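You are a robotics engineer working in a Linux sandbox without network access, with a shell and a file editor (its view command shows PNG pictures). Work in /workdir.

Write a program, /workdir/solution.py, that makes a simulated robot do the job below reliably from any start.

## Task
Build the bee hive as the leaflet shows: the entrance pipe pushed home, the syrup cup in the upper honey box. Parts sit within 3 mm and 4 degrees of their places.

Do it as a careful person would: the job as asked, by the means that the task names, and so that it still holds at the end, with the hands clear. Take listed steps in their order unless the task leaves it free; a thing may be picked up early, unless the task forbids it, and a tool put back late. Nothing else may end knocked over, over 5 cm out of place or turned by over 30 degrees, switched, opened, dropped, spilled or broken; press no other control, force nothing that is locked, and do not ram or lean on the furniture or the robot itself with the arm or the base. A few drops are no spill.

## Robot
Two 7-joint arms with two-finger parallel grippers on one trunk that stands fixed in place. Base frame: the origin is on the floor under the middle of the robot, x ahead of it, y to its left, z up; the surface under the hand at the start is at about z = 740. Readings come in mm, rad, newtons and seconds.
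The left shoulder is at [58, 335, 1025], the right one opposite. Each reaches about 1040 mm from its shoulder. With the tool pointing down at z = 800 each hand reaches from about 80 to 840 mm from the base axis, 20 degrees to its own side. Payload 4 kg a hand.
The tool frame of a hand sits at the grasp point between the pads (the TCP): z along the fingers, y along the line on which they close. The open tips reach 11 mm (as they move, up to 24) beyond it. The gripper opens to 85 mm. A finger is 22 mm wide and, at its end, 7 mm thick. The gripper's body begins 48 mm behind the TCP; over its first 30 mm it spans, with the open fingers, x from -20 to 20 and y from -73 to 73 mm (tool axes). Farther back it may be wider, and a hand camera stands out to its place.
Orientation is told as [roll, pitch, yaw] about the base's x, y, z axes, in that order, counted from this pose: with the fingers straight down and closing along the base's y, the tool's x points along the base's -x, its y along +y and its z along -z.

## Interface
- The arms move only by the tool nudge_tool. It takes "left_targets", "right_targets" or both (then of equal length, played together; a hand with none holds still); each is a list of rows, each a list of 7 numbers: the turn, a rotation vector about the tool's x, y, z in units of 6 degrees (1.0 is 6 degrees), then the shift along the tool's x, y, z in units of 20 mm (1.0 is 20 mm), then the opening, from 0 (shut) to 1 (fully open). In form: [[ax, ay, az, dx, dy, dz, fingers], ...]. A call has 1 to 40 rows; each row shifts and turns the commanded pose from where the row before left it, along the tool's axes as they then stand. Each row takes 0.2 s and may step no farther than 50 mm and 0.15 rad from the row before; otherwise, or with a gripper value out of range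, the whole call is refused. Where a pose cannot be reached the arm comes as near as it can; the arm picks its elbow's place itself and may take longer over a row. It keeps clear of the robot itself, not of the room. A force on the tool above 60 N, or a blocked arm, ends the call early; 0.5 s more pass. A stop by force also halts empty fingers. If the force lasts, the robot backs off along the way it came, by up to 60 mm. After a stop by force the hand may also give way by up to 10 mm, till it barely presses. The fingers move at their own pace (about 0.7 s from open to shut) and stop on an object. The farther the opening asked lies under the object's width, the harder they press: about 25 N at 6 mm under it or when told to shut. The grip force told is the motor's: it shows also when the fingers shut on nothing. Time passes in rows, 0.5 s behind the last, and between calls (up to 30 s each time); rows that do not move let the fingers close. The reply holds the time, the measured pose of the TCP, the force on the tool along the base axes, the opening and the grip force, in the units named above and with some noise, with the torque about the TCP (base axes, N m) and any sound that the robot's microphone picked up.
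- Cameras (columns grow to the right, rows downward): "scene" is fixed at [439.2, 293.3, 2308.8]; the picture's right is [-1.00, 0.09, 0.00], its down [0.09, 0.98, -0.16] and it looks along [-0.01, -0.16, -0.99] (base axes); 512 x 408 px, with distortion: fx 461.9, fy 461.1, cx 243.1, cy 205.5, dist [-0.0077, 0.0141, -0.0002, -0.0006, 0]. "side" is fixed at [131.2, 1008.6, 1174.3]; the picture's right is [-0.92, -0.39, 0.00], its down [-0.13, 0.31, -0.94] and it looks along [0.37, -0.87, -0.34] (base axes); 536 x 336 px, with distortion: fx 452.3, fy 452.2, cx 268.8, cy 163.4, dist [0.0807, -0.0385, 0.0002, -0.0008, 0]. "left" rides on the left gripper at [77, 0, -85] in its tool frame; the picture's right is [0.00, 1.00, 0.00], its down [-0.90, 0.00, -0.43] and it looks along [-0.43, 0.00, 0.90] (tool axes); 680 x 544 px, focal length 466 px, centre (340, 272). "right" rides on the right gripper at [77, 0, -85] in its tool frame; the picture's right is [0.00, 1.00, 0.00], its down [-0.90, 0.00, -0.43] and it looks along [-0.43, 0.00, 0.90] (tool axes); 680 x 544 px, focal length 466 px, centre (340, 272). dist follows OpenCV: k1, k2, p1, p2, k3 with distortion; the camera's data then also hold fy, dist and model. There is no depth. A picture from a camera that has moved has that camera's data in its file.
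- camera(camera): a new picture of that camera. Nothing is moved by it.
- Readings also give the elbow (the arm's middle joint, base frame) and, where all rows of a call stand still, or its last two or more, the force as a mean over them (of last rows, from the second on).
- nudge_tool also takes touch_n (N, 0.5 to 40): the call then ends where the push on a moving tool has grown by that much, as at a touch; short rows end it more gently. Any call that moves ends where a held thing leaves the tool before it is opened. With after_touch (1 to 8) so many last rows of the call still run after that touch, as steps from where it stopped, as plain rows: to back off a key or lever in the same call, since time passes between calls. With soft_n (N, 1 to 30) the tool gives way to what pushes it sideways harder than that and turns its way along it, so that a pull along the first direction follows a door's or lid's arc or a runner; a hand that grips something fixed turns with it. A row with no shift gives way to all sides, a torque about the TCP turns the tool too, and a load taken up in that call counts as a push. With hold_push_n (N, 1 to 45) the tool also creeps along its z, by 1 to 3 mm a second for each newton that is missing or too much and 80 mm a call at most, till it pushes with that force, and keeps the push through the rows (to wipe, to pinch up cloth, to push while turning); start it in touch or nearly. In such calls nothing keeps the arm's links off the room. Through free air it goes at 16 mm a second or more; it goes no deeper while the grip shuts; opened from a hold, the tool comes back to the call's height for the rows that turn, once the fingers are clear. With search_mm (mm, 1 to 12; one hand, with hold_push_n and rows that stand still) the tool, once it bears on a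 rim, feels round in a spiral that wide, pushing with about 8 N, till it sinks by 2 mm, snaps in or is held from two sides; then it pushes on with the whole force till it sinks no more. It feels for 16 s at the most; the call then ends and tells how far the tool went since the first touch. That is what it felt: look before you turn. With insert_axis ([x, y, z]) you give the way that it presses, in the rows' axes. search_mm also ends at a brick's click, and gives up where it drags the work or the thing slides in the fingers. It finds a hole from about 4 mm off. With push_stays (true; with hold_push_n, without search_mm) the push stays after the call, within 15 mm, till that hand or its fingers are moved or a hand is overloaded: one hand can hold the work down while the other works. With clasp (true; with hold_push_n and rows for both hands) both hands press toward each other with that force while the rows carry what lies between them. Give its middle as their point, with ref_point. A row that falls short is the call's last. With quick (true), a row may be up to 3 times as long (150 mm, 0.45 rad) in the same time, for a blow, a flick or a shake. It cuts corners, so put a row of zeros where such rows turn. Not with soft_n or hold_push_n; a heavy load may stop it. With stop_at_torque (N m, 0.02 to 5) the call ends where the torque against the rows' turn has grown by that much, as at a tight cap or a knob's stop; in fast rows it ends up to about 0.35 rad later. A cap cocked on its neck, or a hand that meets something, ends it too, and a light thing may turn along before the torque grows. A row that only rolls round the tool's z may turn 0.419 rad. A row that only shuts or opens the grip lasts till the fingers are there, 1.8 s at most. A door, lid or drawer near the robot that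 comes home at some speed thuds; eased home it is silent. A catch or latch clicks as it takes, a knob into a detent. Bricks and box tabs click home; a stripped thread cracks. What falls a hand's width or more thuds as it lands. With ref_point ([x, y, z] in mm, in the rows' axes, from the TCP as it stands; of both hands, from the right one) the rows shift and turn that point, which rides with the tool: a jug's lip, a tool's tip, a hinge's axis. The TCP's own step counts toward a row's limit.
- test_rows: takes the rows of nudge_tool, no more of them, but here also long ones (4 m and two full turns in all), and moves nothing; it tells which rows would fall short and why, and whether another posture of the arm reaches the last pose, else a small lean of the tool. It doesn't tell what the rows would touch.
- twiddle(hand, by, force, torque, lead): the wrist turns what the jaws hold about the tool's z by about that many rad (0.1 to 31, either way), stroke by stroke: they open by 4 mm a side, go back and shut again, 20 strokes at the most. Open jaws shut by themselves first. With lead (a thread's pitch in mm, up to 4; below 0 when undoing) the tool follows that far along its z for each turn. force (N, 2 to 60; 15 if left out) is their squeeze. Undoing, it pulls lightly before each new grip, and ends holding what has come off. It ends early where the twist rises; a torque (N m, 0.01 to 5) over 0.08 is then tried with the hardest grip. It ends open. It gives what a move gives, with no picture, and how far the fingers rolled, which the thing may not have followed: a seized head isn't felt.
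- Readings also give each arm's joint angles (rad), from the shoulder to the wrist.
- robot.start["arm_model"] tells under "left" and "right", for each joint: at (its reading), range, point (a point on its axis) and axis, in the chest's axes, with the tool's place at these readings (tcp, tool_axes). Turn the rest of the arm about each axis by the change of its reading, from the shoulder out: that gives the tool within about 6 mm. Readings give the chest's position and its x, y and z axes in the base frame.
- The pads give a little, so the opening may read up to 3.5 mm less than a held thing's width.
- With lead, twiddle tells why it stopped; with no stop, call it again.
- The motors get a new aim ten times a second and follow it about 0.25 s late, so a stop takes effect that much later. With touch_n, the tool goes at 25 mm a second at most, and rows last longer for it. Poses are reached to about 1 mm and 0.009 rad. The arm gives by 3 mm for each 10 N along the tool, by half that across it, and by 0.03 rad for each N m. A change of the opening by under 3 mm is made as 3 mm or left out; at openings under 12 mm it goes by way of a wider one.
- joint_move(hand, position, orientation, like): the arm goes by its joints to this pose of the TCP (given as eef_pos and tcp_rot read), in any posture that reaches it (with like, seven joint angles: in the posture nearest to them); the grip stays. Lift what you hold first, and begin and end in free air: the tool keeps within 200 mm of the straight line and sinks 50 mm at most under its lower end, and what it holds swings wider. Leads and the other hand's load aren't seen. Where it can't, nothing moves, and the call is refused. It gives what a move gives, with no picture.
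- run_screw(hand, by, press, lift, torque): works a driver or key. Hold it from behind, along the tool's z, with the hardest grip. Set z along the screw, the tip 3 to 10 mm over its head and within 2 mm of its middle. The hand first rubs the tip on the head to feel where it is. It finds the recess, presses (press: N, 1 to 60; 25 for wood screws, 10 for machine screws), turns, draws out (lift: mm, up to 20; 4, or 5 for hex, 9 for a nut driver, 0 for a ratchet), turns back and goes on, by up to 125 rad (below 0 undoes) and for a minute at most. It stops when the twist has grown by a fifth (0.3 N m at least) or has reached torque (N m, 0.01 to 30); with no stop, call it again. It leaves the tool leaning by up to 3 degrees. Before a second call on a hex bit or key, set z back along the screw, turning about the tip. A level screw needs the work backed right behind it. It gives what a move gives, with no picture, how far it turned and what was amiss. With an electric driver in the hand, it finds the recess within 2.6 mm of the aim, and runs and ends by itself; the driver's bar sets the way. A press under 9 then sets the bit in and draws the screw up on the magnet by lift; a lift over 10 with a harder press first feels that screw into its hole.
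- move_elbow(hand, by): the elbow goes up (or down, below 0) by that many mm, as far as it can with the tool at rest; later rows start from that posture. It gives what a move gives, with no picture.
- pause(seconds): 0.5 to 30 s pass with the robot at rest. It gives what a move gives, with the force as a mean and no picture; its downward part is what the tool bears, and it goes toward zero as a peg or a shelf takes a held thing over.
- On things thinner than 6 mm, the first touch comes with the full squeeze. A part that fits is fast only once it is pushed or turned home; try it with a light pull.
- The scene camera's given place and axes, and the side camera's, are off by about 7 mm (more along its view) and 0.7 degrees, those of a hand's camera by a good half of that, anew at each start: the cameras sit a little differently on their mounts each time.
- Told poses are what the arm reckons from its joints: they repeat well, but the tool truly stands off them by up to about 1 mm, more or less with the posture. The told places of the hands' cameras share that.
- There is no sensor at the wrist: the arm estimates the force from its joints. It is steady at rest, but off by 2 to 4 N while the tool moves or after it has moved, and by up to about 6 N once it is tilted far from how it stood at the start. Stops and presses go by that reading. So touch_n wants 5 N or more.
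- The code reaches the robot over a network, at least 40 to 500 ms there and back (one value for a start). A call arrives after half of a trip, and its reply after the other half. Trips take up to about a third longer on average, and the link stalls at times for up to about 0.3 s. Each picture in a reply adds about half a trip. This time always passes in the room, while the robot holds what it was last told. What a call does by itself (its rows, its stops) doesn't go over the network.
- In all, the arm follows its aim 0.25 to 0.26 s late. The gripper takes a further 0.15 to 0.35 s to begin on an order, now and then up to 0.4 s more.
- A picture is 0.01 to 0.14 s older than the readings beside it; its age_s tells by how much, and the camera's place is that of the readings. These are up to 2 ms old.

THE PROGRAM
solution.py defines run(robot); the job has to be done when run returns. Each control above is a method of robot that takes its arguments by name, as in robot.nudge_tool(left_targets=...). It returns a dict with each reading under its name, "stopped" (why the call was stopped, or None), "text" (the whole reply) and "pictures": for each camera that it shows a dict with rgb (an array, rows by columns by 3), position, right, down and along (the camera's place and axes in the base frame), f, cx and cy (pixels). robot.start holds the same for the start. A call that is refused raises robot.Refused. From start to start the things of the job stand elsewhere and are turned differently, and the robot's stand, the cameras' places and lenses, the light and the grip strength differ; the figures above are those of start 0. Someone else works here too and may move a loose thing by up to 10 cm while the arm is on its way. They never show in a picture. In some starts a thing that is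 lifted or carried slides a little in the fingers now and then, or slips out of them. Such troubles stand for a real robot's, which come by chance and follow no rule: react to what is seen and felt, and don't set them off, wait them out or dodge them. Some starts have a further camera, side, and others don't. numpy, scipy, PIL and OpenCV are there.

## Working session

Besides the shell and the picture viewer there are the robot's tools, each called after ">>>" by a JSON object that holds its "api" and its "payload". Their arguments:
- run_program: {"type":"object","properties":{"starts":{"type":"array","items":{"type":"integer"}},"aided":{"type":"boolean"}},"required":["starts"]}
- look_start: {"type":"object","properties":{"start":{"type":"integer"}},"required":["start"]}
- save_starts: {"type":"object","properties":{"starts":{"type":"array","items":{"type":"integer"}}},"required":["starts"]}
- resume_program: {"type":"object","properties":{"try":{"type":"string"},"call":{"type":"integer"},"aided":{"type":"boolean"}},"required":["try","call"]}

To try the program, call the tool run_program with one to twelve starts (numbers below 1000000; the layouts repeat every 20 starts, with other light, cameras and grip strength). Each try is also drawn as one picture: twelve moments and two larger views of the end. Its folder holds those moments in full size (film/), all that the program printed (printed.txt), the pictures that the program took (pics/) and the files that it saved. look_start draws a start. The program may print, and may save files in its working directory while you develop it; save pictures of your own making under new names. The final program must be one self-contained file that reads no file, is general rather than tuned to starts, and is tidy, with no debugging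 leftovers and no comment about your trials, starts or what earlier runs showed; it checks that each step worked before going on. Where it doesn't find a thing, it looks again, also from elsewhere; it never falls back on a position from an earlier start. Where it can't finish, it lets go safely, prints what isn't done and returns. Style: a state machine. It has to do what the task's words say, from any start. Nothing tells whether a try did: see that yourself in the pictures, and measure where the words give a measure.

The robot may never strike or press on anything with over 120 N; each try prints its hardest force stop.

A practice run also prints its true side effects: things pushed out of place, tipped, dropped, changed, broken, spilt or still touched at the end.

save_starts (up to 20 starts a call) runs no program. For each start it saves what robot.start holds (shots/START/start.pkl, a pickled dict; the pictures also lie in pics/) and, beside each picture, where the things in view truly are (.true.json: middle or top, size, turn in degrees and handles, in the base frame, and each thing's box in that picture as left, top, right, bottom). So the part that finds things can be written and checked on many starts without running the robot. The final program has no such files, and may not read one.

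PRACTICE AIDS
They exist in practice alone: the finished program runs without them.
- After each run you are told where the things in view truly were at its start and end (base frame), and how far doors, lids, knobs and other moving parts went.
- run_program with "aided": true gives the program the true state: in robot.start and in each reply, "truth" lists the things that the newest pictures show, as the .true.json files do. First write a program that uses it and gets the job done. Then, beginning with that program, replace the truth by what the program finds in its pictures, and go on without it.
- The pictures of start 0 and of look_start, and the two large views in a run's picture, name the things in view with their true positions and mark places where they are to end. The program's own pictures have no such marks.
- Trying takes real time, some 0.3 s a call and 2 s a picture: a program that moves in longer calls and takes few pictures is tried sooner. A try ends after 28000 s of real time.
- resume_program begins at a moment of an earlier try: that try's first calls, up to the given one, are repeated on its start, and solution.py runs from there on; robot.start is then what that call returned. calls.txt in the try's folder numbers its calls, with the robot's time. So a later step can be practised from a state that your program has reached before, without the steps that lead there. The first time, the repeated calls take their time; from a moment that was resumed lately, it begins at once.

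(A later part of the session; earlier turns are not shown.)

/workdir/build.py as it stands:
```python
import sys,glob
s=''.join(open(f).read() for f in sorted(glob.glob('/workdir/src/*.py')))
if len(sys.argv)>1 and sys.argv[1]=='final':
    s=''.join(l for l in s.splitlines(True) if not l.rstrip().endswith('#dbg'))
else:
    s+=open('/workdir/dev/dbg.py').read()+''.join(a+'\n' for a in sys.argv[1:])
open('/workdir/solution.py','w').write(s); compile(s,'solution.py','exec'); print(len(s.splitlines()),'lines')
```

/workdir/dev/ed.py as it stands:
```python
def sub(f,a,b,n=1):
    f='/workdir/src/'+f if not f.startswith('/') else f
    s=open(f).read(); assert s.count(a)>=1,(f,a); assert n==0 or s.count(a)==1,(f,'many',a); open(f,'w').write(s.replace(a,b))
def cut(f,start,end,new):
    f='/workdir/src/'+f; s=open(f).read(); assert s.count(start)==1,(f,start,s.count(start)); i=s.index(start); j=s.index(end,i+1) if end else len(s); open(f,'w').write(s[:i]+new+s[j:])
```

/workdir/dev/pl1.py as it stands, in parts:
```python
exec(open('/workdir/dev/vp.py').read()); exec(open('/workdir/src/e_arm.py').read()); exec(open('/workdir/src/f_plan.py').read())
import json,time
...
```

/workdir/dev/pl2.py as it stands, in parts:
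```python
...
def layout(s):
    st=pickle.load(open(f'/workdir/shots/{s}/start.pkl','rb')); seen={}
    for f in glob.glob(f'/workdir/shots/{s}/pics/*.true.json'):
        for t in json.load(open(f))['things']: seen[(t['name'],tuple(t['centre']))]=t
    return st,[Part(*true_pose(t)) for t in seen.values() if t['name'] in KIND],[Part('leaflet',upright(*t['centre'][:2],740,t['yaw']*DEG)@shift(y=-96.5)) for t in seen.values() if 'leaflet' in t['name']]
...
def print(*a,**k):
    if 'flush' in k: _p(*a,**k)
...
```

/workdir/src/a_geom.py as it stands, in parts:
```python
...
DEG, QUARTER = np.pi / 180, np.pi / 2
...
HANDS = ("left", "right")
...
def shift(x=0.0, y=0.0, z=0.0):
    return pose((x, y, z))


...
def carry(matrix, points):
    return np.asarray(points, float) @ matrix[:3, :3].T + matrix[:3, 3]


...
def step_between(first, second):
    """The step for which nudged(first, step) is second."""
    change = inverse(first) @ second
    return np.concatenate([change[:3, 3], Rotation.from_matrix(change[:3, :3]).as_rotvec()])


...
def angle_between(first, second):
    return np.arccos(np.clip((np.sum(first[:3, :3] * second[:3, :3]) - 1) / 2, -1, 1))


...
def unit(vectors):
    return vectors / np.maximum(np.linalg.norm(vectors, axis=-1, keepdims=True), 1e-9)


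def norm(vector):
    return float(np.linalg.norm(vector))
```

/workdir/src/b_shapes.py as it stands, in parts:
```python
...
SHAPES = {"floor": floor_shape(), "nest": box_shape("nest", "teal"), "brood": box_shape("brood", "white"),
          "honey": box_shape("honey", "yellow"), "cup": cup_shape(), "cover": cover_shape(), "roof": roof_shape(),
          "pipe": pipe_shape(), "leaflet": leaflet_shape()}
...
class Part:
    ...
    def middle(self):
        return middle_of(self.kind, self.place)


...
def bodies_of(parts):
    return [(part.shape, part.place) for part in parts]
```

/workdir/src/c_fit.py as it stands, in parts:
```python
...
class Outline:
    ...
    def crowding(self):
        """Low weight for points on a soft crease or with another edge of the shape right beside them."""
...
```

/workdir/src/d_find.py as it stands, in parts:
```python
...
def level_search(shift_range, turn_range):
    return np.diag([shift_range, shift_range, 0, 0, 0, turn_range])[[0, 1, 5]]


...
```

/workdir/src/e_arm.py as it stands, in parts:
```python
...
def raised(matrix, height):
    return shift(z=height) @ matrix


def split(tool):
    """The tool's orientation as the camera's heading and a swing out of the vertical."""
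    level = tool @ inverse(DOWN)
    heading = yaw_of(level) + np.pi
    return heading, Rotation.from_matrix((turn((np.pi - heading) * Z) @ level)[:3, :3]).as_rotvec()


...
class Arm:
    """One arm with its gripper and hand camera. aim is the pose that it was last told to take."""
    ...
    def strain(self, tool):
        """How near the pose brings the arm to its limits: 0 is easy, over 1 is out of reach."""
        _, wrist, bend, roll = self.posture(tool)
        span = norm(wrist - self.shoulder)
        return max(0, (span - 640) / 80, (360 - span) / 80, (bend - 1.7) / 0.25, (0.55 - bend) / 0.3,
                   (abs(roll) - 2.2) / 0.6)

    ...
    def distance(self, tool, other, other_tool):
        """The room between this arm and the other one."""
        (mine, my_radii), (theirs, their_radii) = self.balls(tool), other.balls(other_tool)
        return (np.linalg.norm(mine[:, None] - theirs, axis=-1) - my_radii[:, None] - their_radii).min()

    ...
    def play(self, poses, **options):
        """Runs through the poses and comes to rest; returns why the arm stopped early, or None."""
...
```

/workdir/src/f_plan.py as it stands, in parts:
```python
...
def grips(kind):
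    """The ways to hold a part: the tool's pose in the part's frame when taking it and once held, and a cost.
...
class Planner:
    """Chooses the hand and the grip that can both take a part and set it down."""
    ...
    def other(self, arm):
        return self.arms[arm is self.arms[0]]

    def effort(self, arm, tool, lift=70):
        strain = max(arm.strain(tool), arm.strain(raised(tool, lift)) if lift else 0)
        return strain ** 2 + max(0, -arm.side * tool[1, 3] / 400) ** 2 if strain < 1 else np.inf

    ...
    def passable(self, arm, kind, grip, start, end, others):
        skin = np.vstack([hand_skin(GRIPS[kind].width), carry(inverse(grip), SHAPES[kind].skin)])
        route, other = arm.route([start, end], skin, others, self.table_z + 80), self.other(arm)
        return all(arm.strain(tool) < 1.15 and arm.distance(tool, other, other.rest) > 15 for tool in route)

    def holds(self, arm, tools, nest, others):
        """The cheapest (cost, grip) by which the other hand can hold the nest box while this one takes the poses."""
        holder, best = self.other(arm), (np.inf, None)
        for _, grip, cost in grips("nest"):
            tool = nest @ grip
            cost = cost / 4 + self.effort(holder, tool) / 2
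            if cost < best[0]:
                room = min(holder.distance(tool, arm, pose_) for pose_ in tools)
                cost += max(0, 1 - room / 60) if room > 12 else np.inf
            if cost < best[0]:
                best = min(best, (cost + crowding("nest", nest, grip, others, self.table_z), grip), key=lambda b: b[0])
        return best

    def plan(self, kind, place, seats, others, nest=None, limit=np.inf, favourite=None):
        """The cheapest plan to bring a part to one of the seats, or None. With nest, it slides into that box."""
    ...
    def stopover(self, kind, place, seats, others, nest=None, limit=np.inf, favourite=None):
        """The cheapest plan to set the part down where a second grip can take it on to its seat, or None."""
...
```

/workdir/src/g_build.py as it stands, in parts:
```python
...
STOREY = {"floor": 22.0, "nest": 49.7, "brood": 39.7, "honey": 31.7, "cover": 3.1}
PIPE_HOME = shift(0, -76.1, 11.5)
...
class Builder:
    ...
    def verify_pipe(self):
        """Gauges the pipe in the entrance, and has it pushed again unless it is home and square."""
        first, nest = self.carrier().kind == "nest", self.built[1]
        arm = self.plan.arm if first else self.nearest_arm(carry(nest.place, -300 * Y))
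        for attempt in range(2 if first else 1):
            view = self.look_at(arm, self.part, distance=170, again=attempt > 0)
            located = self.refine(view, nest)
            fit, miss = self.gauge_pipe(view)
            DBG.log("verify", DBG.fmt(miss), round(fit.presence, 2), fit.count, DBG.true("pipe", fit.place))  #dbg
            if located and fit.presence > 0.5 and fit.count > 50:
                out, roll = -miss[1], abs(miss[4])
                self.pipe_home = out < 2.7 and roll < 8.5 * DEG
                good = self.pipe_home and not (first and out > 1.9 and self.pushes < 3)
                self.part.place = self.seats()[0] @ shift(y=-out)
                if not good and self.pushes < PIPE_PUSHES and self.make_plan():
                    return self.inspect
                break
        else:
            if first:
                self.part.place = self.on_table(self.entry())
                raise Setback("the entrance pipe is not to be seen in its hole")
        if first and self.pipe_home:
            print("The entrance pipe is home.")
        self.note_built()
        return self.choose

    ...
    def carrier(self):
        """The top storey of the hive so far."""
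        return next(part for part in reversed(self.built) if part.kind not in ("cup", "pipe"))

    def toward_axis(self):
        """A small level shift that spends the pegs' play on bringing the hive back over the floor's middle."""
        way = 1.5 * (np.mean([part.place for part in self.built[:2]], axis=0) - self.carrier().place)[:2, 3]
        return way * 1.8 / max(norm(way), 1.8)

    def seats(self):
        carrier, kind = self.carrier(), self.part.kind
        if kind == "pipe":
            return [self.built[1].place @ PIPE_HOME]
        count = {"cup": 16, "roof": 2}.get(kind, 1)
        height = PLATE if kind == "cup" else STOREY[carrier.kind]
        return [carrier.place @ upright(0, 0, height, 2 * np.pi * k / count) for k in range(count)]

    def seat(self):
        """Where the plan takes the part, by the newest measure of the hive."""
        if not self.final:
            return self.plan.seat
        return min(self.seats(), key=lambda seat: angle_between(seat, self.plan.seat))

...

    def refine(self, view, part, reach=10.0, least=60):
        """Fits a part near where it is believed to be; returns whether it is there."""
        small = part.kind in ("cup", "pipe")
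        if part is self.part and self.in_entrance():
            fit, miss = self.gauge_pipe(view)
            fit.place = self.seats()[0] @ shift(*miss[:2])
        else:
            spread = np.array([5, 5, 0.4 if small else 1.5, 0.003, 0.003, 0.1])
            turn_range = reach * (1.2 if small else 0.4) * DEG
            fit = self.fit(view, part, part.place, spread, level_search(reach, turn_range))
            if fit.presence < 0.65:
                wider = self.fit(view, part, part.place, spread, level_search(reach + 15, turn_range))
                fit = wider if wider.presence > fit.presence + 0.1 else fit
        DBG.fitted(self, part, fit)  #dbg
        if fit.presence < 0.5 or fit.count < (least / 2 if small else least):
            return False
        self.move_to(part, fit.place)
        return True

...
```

```bash
cd /workdir && cat > /tmp/e4.py <<'EOF'
exec(open('/workdir/dev/ed.py').read())
g='g_build.py'
cut(g,'''    def toward_axis(self):''','''    def seats(self):''','''    def toward_axis(self):
        """A small level shift that spends the pegs' play on bringing the hive back over the floor's middle."""
        way = (self.built[0].place - self.carrier().place)[:2, 3]
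        outward = unit((self.seat()[:3, 3] - self.plan.arm.shoulder)[:2])       # a hand that presses down slides out
        return way * 1.8 / max(norm(way), 1.8) - 0.35 * outward

''')
sub(g,'''            if located and fit.presence > 0.5 and fit.count > 50:
''','''            if located and first:
                self.gauge_floor(view)
            if located and fit.presence > 0.5 and fit.count > 50:
''')
sub(g,'''    def refine(self, view, part''','''    def gauge_floor(self, view):
        """Notes where the floor lies under the nest box, which the pipe has pushed to the back of the pegs' play."""
        floor, nest = self.built[:2]
        fit = self.fit(view, floor, floor.place, np.array([1.5, 1.5, 0.05, 3e-4, 3e-4, 0.02]), level_search(3, DEG))
        aside = step_between(nest.place, fit.place)[0] * (fit.support > 0.5 and fit.count > 25)
        floor.place = nest.place @ shift(np.clip(0.75 * aside, -1, 1), -0.4, -STOREY["floor"])

    def refine(self, view, part''')
EOF
python3 /tmp/e4.py; python3 build.py; grep -v '^\s*$' runs/026_start51/log.txt | cut -c1-200 | sed -n '/The nest box is in/,/pipe is home/p' | grep -v "^    pic\|built" | head -70; sed -n 95,112p runs/026_start51/calls.txt | cut -c1-200
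```

```text
1871 lines
    PRINT The nest box is in place.
== choose  t=143.1 call=63 cpu=21
    plan pipe right 1.47 True [  0. -10.   0.] True
== inspect pipe t=143.1 call=63 cpu=21
    fit nest [-2.0 -0.7 -1.0 0.1 0.0 -0.2] sup 0.83 p 0.83 n 293 true-est [0.5 -0.2 0.7] yaw -0.3 tilt 0
    fit pipe [-5.5 -2.6 -0.0 0.0 -0.0 -0.0] sup 0.78 p 0.78 n 115 true-est [0.4 -0.8 -0.1] yaw 0.3 tilt 0
    plan pipe right 1.4 False [  0. -10.   0.] False
== pick pipe t=157.1 call=68 cpu=28
    fit pipe [-0.2 0.3 -0.2 0.0 -0.0 -0.2] sup 0.81 p 0.81 n 96 true-est [0.6 -1.0 0.1] yaw 0.5 tilt 0
    gap 23.9 F [1. 1. 2.] [-0.0 -0.6 -0.3 0.3 -0.1 -0.1]
    inhand pipe [0.4 0.4 0.4 -0.0 -1.6 0.0] sup 0.73 n 76 true-est [0.9 -1.6 -0.1] yaw 0.4 tilt 0
== bring pipe t=176.3 call=78 cpu=28
    inhand pipe [0.2 0.1 0.8 0.1 -0.1 0.1] sup 0.83 n 76 true-est [0.6 0.6 0.1] yaw 0.6 tilt 2
== put_down pipe t=182.7 call=80 cpu=28
== release pipe t=187.9 call=83 cpu=28
== choose pipe t=191.9 call=86 cpu=28
    fit pipe [-1.1 -1.7 0.0 0.0 -0.0 0.4] sup 0.80 p 0.80 n 122 true-est [-1.3 -0.3 -0.2] yaw -0.3 tilt 0
    plan pipe left 1.28 True [0. 0. 0.] True
== inspect pipe t=203.8 call=90 cpu=29
    fit nest [1.4 0.7 0.8 0.0 -0.0 0.1] sup 0.77 p 0.77 n 379 true-est [-0.9 -0.8 -0.1] yaw -0.4 tilt 0
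    fit pipe [0.1 -0.1 0.1 -0.0 0.0 -0.1] sup 0.84 p 0.84 n 117 true-est [-1.2 -0.4 -0.2] yaw -0.2 tilt 0
    plan pipe left 1.26 True [0. 0. 0.] True
== pick pipe t=214.2 call=94 cpu=30
    fit pipe [0.8 -0.0 -0.0 0.0 -0.0 0.2] sup 0.91 p 0.91 n 98 true-est [-0.5 -0.4 -0.2] yaw -0.3 tilt 0
    gap 23.9 F [0. 1. 3.] [-0.3 -0.7 -0.3 -0.1 0.1 -0.1]
    inhand pipe [-2.6 0.1 3.3 0.1 0.2 0.5] sup 0.73 n 94 true-est [-0.2 1.3 2.8] yaw 0.1 tilt 0
== bring pipe t=227.3 call=104 cpu=30
== brace pipe t=234.3 call=105 cpu=30
    detour -43
    detour -20
    : [-177.1, -67.1, 1252.1]
right hand out of reach, approached as far as the arm can: row 1 (row 1: the arm would meet the robot's body; short by 38.0 mm and 0.035 rad)
right joints allow a turn about the tool's z of: [0.0, 0.0]
chest position: [-0.1, 0.2, 1024.8]
chest axes: [[1.0, 0.0, 0.0], [0.0,  [-0.859, -0.99, -0.852, 2.236, -0.691, 1.229, 0.01]
    PRINT Setback: the right hand falls short of its place
== recover pipe t=239.4 call=107 cpu=30
== put_aside pipe t=239.4 call=107 cpu=30
== bring pipe t=239.4 call=107 cpu=30
    detour -8
    detour -5
    detour 0
    inhand pipe [-0.1 0.1 -0.2 -0.0 0.2 0.0] sup 0.77 n 94 true-est [0.1 1.9 3.5] yaw 0.9 tilt 0
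== put_down pipe t=248.1 call=109 cpu=31
== release pipe t=253.4 call=112 cpu=31
== choose pipe t=257.4 call=115 cpu=31
    straighten right -0.859 -0.991
    fit pipe [-0.5 -2.3 0.0 -0.0 0.0 0.7] sup 0.85 p 0.85 n 117 true-est [-0.6 -0.9 -0.2] yaw 0.4 tilt 0
    plan pipe right 1.43 True [  0. -10.   0.] True
== inspect pipe t=265.6 call=121 cpu=32
    fit nest [-1.7 -0.6 -1.0 0.1 0.0 -0.1] sup 0.82 p 0.82 n 292 true-est [0.9 -0.4 0.9] yaw -0.3 tilt 0
    fit pipe [0.9 0.0 0.0 0.0 0.0 -0.3] sup 0.84 p 0.84 n 115 true-est [0.4 -0.9 -0.2] yaw 0.7 tilt 0
    plan pipe left 2.12 True [-0. 10.  0.] True
== inspect pipe t=281.3 call=126 cpu=33
    fit nest [2.3 0.7 0.8 -0.0 -0.1 0.2] sup 0.80 p 0.80 n 348 true-est [-1.4 -0.9 0.2] yaw -0.5 tilt 0
    fit pipe [-1.1 -0.1 0.0 0.0 0.0 0.2] sup 0.87 p 0.87 n 117 true-est [-0.8 -1.0 -0.3] yaw 0.5 tilt 0
    plan pipe left 1.61 True [-0. 10.  0.] True
== pick pipe t=297.7 call=131 cpu=34
    fit pipe [0.4 0.1 0.2 0.0 0.0 0.2] sup 0.89 p 0.89 n 102 true-est [-0.4 -0.9 -0.4] yaw 0.3 tilt 0
    gap 23.9 F [-0. -2.  2.] [-0.4 -0.2 -0.1 0.3 -0.1 -0.4]
    inhand pipe [0.0 0.1 0.1 0.0 -0.7 0.3] sup 0.65 n 98 true-est [-0.0 -0.9 -0.4] yaw 0.1 tilt 0
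== bring pipe t=310.9 call=141 cpu=34
== brace pipe t=317.8 call=142 cpu=34
    detour -69
    detour -19
    detour 7
    fit nest [-1.4 -1.3 0.1 0.1 0.0 -0.2] sup 0.79 p 0.79 n 189 true-est [0.0 0.3 0.0] yaw -0.3 tilt 0
    gap 17.9 F [-2. -0.  4.] [-0.0 0.2 0.2 0.1 0.1 0.1]
== push_home pipe t=334.1 call=151 cpu=34
    inhand pipe [0.2 -0.4 -0.9 -0.0 -0.2 0.2] sup 0.62 n 79 true-est [-0.3 0.2 -1.6] yaw 0.4 tilt 1
95 214.2 s nudge_tool
96 214.3 s camera
97 214.9 s test_rows
98 216.9 s nudge_tool
99 217.0 s camera
100 218.9 s nudge_tool
101 220.7 s nudge_tool
102 222.3 s nudge_tool
103 223.7 s nudge_tool
104 224.7 s nudge_tool
105 226.1 s nudge_tool
106 227.3 s nudge_tool
107 227.4 s camera
108 234.3 s nudge_tool
109 238.6 s nudge_tool
110 239.4 s nudge_tool
111 248.1 s nudge_tool
112 248.2 s camera
```

```bash
cd /workdir && cat > /tmp/e5.py <<'EOF'
exec(open('/workdir/dev/ed.py').read())
f='f_plan.py'
sub(f,'''                cost += max(0, 1 - room / 60) if room > 12 else np.inf
''','''                cost += max(0, 1 - room / 60) if room > 12 else np.inf
            if cost < best[0]:
                way = holder.way(holder.rest, raised(tool, 100))[::2]
                cost += max(0, 1 - min(holder.distance(passed, arm, tools[0]) for passed in way) / 25)
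''')
EOF
python3 /tmp/e5.py; export OMP_NUM_THREADS=1; cat > /tmp/t.py <<'EOF'
import sys; sys.argv=['x']
exec(open('/workdir/dev/pl2.py').read().split("if __name__")[0])
for s in range(20):
    st,parts,leaf=layout(s)
    if len(parts)<9: print(s,'missing',flush=True); continue
    arms=[Arm(None,st,h) for h in HANDS]; pl=Planner(arms,740,np.vstack([carry(p.place,p.shape.skin) for p in parts]))
    P={p.kind:p for p in parts}; P['nest'].place=P['floor'].place@shift(z=22); pipe=P['pipe']
    task=lambda T:('pipe',T,[P['nest'].place@PIPE_HOME],bodies_of(p for p in parts+leaf if p is not pipe),P['nest'].place)
    p=pl.plan(*task(pipe.place)); via=''
    if p is None or p.cost>3:
        q=pl.stopover(*task(pipe.place),limit=p.cost-1 if p else np.inf)
        if q: p=pl.plan(*task(q.seat)); via='via '+q.arm.name
    h=pl.other(p.arm); T=p.seat@p.grip
    if p.hold is None: print(s,via,p.arm.name,'NO HOLD',flush=True); continue
    H=P['nest'].place@p.hold
    print(s,via,p.arm.name,f'{p.cost:.2f} strain {p.arm.strain(T):.2f} {h.strain(H):.2f} room {h.distance(H,p.arm,T):.0f} way {min(h.distance(x,p.arm,T) for x in h.way(h.rest,raised(H,100))):.0f}','lean',np.round(split(T)[1][1]/DEG),flush=True)
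EOF
python3 /tmp/t.py; grep -c detour runs/02[56]_*/log.txt | tr '\n' ' '; echo; grep -ho "<[0-9.]* [-0-9]*N" runs/0{19,2}*/log.txt | tr -d '<N' | awk '$1>4&&$1<18{print $2}' | sort -n | uniq -c | tr '\n' ';'
```

```text
0  right 0.59 strain 0.00 0.00 room 52 way 68 lean -20.0
1 via right left 1.74 strain 0.48 0.00 room 13 way -3 lean 10.0
2  right 0.44 strain 0.00 0.00 room 38 way 41 lean -10.0
3 via right left 0.68 strain 0.00 0.00 room 52 way 68 lean -20.0
4  left 1.54 strain 0.72 0.00 room 24 way 22 lean 0.0
5  right 0.57 strain 0.00 0.15 room 48 way 42 lean -20.0
6  right 0.60 strain 0.00 0.27 room 48 way 47 lean -20.0
7  right 1.36 strain 0.00 0.09 room 38 way 27 lean -10.0
8 via right left 0.42 strain 0.20 0.00 room 52 way 68 lean -20.0
9 via left right 0.44 strain 0.00 0.00 room 38 way 32 lean -10.0
10  right 0.46 strain 0.00 0.01 room 49 way 48 lean -20.0
11 via right left 5.31 strain 0.00 0.62 room 13 way -73 lean 10.0
12  right 1.67 strain 0.00 0.00 room 38 way 25 lean -10.0
13 via right left 0.61 strain 0.42 0.00 room 38 way 42 lean -10.0
14  left 2.35 strain 0.64 0.00 room 41 way 29 lean 30.0
15  right 1.02 strain 0.00 0.00 room 22 way 15 lean 0.0
16 via right left 1.37 strain 0.00 0.47 room 27 way 32 lean -30.0
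17  left 1.14 strain 0.00 0.27 room 22 way 18 lean 0.0
18 via right left 1.03 strain 0.64 0.00 room 49 way 69 lean -20.0
19  right 0.38 strain 0.00 0.00 room 52 way 68 lean -20.0
runs/025_start20/log.txt:0 runs/025_start21/log.txt:0 runs/025_start22/log.txt:1 runs/025_start23/log.txt:0 runs/025_start24/log.txt:3 runs/025_start27/log.txt:3 runs/025_start34/log.txt:1 runs/025_start35/log.txt:3 runs/025_start36/log.txt:4 runs/025_start37/log.txt:2 runs/025_start38/log.txt:0 runs/025_start39/log.txt:0 runs/026_start23/log.txt:0 runs/026_start45/log.txt:2 runs/026_start46/log.txt:2 runs/026_start48/log.txt:5 runs/026_start49/log.txt:0 runs/026_start50/log.txt:4 runs/026_start51/log.txt:8 runs/026_start52/log.txt:3 runs/026_start53/log.txt:5 runs/026_start54/log.txt:1 runs/026_start56/log.txt:3 runs/026_start58/log.txt:0 
      3 -2;     19 -1;     17 -0;     22 0;     47 1;     40 2;     19 3;      6 4;      1 6;      1 7;      1 9;      2 10;      1 22;      1 23;      1 25;      1 28;      1 32;      2 35;      1 36;      1 37;      1 40;
```

```bash
cd /workdir && for f in runs/0{19,2}*/log.txt; do grep -ho "<[0-9.]* [-0-9]*N" $f | tr -d '<N' | awk -v f=$f '$1>4&&$1<18&&$2>5{printf "%s:%s,%s ",f,$1,$2}'; done; echo; export OMP_NUM_THREADS=1; cat > /tmp/t.py <<'EOF'
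import sys; sys.argv=['x']
exec(open('/workdir/dev/pl2.py').read().split("if __name__")[0])
for s in (11,):
    st,parts,leaf=layout(s)
    arms=[Arm(None,st,h) for h in HANDS]; pl=Planner(arms,740,np.vstack([carry(p.place,p.shape.skin) for p in parts]))
    P={p.kind:p for p in parts}; P['nest'].place=P['floor'].place@shift(z=22); pipe=P['pipe']; seat=P['nest'].place@PIPE_HOME; a=arms[1]
    others=bodies_of(p for p in parts+leaf if p is not pipe); apart=[b for b in others if b[1] is not P['nest'].place]; bes=[(SHAPES['nest'],P['nest'].place)]
    for take,grip,c in grips('pipe'):
        if angle_between(take,grip)>0.01: continue
        e=(pl.effort(a,pipe.place@take),pl.effort(a,seat@grip))
        if np.isfinite(e[1]): print(np.round(split(grip)[0]/DEG),np.round(split(grip)[1][1]/DEG),round(c,2),np.round(e,2),[crowding('pipe',x,grip,apart,740,bes) for x in(pipe.place,seat,seat@shift(y=-33))],pl.passable(a,'pipe',grip,pipe.place@take,seat@shift(y=-33)@grip,others),np.round(pl.holds(a,[seat@grip,raised(seat@shift(y=-33)@grip,100)],P['nest'].place,apart)[0],2),flush=True)
EOF
python3 /tmp/t.py
```

```text
runs/019_start1/log.txt:17.9,23 runs/019_start1/log.txt:13.6,22 runs/019_start1/log.txt:12.3,25 runs/019_start1/log.txt:12.3,28 runs/019_start1/log.txt:12.2,32 runs/019_start1/log.txt:12.3,35 runs/019_start1/log.txt:12.3,35 runs/019_start1/log.txt:12.6,36 runs/019_start1/log.txt:12.7,37 runs/019_start1/log.txt:13.0,40 runs/019_start9/log.txt:4.2,6 runs/025_start34/log.txt:8.7,7 runs/025_start34/log.txt:9.0,9 runs/025_start34/log.txt:8.3,10 runs/025_start34/log.txt:6.2,10 
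90.0 -40.0 1.27 [inf  0.] [inf, inf, 0.0] True inf
90.0 -30.0 0.85 [inf  0.] [0.0, inf, 0.0] True inf
90.0 -20.0 0.54 [inf  0.] [0.0, inf, 0.0] True inf
90.0 -10.0 0.36 [0.73 0.  ] [0.0, 0.0, 0.0] True inf
90.0 0.0 0.3 [0.27 0.  ] [0.0, 0.0, 0.0] True inf
90.0 10.0 0.36 [0.06 0.46] [0.0, 0.0, 0.0] True inf
90.0 -40.0 2.27 [inf  0.] [inf, inf, 0.0] True inf
90.0 -30.0 1.85 [inf  0.] [0.0, inf, 0.0] True inf
90.0 -20.0 1.54 [inf  0.] [0.0, inf, 0.0] True inf
90.0 -10.0 1.36 [0.69 0.  ] [0.0, 0.0, 0.0] True inf
90.0 0.0 1.3 [0.25 0.  ] [0.0, 0.0, 0.0] True inf
90.0 10.0 1.36 [0.05 0.48] [0.0, 0.0, 0.0] True inf
```

```bash
cd /workdir && cat src/f_plan.py
```

```text
# ---------------------------------------------------------------- choosing grips

# For each kind: the width between the pads, and the heights on the part between which the fingers may hold it.
Handle = collections.namedtuple("Handle", "width lowest top")
GRIPS = {"nest": Handle(18.1, 25.0, 49.2), "brood": Handle(18.1, 16.0, 39.0), "honey": Handle(18.1, 8.5, 31.1),
         "cup": Handle(34.0, 9.0, 23.8), "cover": Handle(21.4, 5.0, 20.0), "roof": Handle(18.1, 48.5, 63.6),
         "pipe": Handle(24.0, 3.0, 23.7)}
PIPE_RUN = 33.0             # from where the pipe hangs before the hole to where it is home
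HOVER = 45.0
ELBOW_ROOM = 85.0           # a part that is farther than this from where the fingers work is not in their way
Plan = collections.namedtuple("Plan", "cost arm take grip seat hold")


def opening_for(kind):
    return GRIPS[kind].width + 16


@functools.lru_cache(maxsize=None)
def grips(kind):
    """The ways to hold a part: the tool's pose in the part's frame when taking it and once held, and a cost.

    The two differ where the hand leans sideways to reach farther: the part then swings into line with the pads.
    """
    width, lowest, top = GRIPS[kind]
    if kind in BOXES:
        spots = [(carry(turn(k * QUARTER * Z), WALL * Y)[:2], (k + flip) * QUARTER, cost)
                 for k, cost in enumerate((0, 0.15, 0.35, 0.15)) for flip in (0, 2)]
    elif kind == "roof":
        spots = [((0, 0), QUARTER, 0), ((0, 0), -QUARTER, 0)]
    elif kind == "pipe":
        spots = [((0, y), side * QUARTER, 0.15 * (1 + side) + cost) for side in (-1, 1) for y, cost in ((-6.5, 0), (-11, 1))]
    else:
        spots = [((0, 0), heading, 0) for heading in np.arange(16) * np.pi / 8]
    result = []
    for (spot, heading, cost), lean in itertools.product(spots, np.arange(-40 if kind == "pipe" else -20, 41, 10) * DEG):
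        middle = (lowest + top) / 2
        to_tip = (middle - lowest - 11 * abs(np.sin(lean))) / np.cos(lean)
        grip = tool_pose((*spot, middle), heading, lean) @ shift(z=to_tip - finger_reach(width))
        pads = shift(z=finger_reach(width) - to_tip)
        for swing in np.array((0, -5, 5, -10, 10) if kind in ("roof", "pipe") else (0,)) * DEG:
            take = grip @ pads @ turn(swing * X) @ inverse(pads)
            result.append((take, grip, cost + 2.0 * lean ** 2 + 7.0 * abs(swing)))
    return result


def clear(points, bodies, margin):
    return (points[:, 2] > surface(points, bodies, margin) + min(margin, 4) / 2).all()


def gap_to(points, kind, place):
    return np.linalg.norm(carry(place, SHAPES[kind].skin)[:, None, :2] - points[:, :2], axis=-1).min()


def crowding(kind, place, grip, others, table_z, beside=()):
    """The cost of taking or leaving a part there from above: nothing with room to spare, endless with none.

    The fingers are meant to come close to the part itself and to the bodies beside.
    """
    points = carry(place @ grip, hand_skin(opening_for(kind)))
    if points[:, 2].min() < table_z + 1.0 or not clear(points, [(SHAPES[kind], place), *beside], 1.5):
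        return np.inf
    if not clear(points, [body for body in others if body[0] is SHAPES["leaflet"]], 12.0):
        return np.inf
    return next((cost for margin, cost in ((14.0, 0.0), (7.0, 0.3), (3.0, 1.0)) if clear(points, others, margin)),
                np.inf)


class Planner:
    """Chooses the hand and the grip that can both take a part and set it down."""

    def __init__(self, arms, table_z, tops):
        self.arms, self.table_z, self.failed = arms, table_z, []
        self.table = ConvexHull(tops[:, :2]).equations

    def other(self, arm):
        return self.arms[arm is self.arms[0]]

    def effort(self, arm, tool, lift=70):
        strain = max(arm.strain(tool), arm.strain(raised(tool, lift)) if lift else 0)
        return strain ** 2 + max(0, -arm.side * tool[1, 3] / 400) ** 2 if strain < 1 else np.inf

    def dislike(self, arm, take, favourite):
        """The extra cost of a grip that has failed before, and of a change of hands."""
        return 0.4 * sum(arm is a and take is t for a, t in self.failed) + 0.5 * (favourite not in (None, arm))

    def passable(self, arm, kind, grip, start, end, others):
        skin = np.vstack([hand_skin(GRIPS[kind].width), carry(inverse(grip), SHAPES[kind].skin)])
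        route, other = arm.route([start, end], skin, others, self.table_z + 80), self.other(arm)
        return all(arm.strain(tool) < 1.15 and arm.distance(tool, other, other.rest) > 15 for tool in route)

    def holds(self, arm, tools, nest, others):
        """The cheapest (cost, grip) by which the other hand can hold the nest box while this one takes the poses."""
        holder, best = self.other(arm), (np.inf, None)
        for _, grip, cost in grips("nest"):
            tool = nest @ grip
            cost = cost / 4 + self.effort(holder, tool) / 2
            if cost < best[0]:
                room = min(holder.distance(tool, arm, pose_) for pose_ in tools)
                cost += max(0, 1 - room / 60) if room > 12 else np.inf
            if cost < best[0]:
                way = holder.way(holder.rest, raised(tool, 100))[::2]
                cost += max(0, 1 - min(holder.distance(passed, arm, tools[0]) for passed in way) / 25)
            if cost < best[0]:
                best = min(best, (cost + crowding("nest", nest, grip, others, self.table_z), grip), key=lambda b: b[0])
        return best

    def plan(self, kind, place, seats, others, nest=None, limit=np.inf, favourite=None):
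        """The cheapest plan to bring a part to one of the seats, or None. With nest, it slides into that box."""
        options, best = [], None
        apart = [body for body in others if body[1] is not nest]
        beside = [body for body in others if body[1] is nest]
        for arm, (take, grip, cost) in itertools.product(self.arms, grips(kind)):
            cost += self.effort(arm, place @ take) + self.dislike(arm, take, favourite)
            if cost < limit:
                options += [(cost + self.effort(arm, seat @ grip), arm, take, grip, seat) for seat in seats]
        for cost, arm, take, grip, seat in sorted(options, key=lambda option: option[0]):
            if cost >= limit:
                break
            entry, hold = seat if nest is None else seat @ shift(y=-PIPE_RUN), None
            cost += crowding(kind, place, take, apart, self.table_z, beside)
            if cost < limit:
                cost += max(crowding(kind, end, grip, apart, self.table_z, beside) for end in (seat, entry))
            if cost < limit and nest is not None:
                if not clear(carry(entry, SHAPES[kind].skin), apart, 2.0):
                    continue
                extra, hold = self.holds(arm, [seat @ grip, raised(entry @ grip, 100)], nest, apart)
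                cost += min(extra, 6.0)
            if cost < limit and self.passable(arm, kind, grip, place @ take, entry @ grip, others):
                limit, best = cost, Plan(cost, arm, take, grip, seat, hold)
        return best

    def push(self, seat, others, nest, firm, favourite=None):
        """The cheapest plan to push the pipe on in its hole, or None; for a firm push the box is held."""
        apart, plans = [body for body in others if body[1] is not nest], []
        for arm, (take, grip, cost) in itertools.product(self.arms, grips("pipe")):
            cost += self.effort(arm, seat @ grip) + self.dislike(arm, take, favourite)
            if np.isfinite(cost) and angle_between(take, grip) < DEG:
                cost += crowding("pipe", seat, grip, apart, self.table_z, [(SHAPES["nest"], nest)])
                extra, hold = self.holds(arm, [seat @ grip], nest, apart) if firm and np.isfinite(cost) else (0, None)
                plans.append(Plan(cost + min(extra, 6.0), arm, take, grip, seat, hold))
        return min((plan for plan in plans if np.isfinite(plan.cost)), key=lambda plan: plan.cost, default=None)

    def confirmed(self, plan, place, entry):
        """Whether the robot agrees that the hand reaches all along the plan."""
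        arm, take, end = plan.arm, place @ plan.take, entry @ plan.grip
        corners = [arm.aim, raised(take, HOVER), take, raised(take, HOVER), raised(end, HOVER), end]
        poses = [arm.aim]
        for start, goal in zip(corners, corners[1:]):
            poses += arm.way(start, goal, 100.0)[::-4][::-1]
        reply = arm.robot.test_rows(**{arm.name + "_targets": arm.rows(poses[1:41])})
        if "fall short" in reply["text"]: DBG.log(reply["text"][:300])  #dbg
        return "fall short" not in reply["text"]

    def vacant(self, kind, place, others, margin):
        """Whether a part can stand there: its middle half where parts have stood, with that much room round it."""
        corners = SHAPES[kind].skin[:, :2]
        points = carry(place, grid(*np.linspace(corners.min(0), corners.max(0), 9).T, [0]))
        on_table = ((points + place[:3, 3])[:, :2] / 2 @ self.table[:, :2].T + self.table[:, 2] < 0).all()
        return on_table and np.isinf(surface(points, others, margin)).all()

    def free_places(self, kind, others, toward):
        """Poses on the table with room all round, spot by spot, the roomy ones and those near a point first."""
        spots, used = grid(np.arange(240, 840, 30), np.arange(-600, 601, 30), [self.table_z]), []
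        for margin, spot in itertools.product((25.0, 10.0), sorted(spots, key=lambda spot: norm(spot[:2] - toward))):
            if all(norm(spot - other) > 70 for other in used):
                places = [upright(*spot, yaw) for yaw in np.arange(8) * np.pi / 4]
                places = [place for place in places if self.vacant(kind, place, others, margin)]
                if places:
                    used.append(spot)
                    yield places

    def removal(self, kind, place, others, keep_clear, favourite=None):
        """A plan to carry a part to a free place away from the points, or None."""
        for places in self.free_places(kind, others, place[:2, 3]):
            places = [spot for spot in places if gap_to(keep_clear, kind, spot) > ELBOW_ROOM]
            plan = self.plan(kind, place, places, others, limit=4.0, favourite=favourite) if places else None
            if plan:
                return plan
        return None

    def stopover(self, kind, place, seats, others, nest=None, limit=np.inf, favourite=None):
        """The cheapest plan to set the part down where a second grip can take it on to its seat, or None."""
        best = None
        for places in itertools.islice(self.free_places(kind, others, (440, seats[0][1, 3] / 2)), 8):
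            for spot in places[:1 if kind == "cup" else None]:
                onward = self.plan(kind, spot, seats, others, nest, limit)
                first = onward and self.plan(kind, place, places if kind == "cup" else [spot], others, None,
                                             limit - onward.cost, favourite)
                if first:
                    limit = first.cost + onward.cost
                    best = first._replace(cost=limit)
        return best
```

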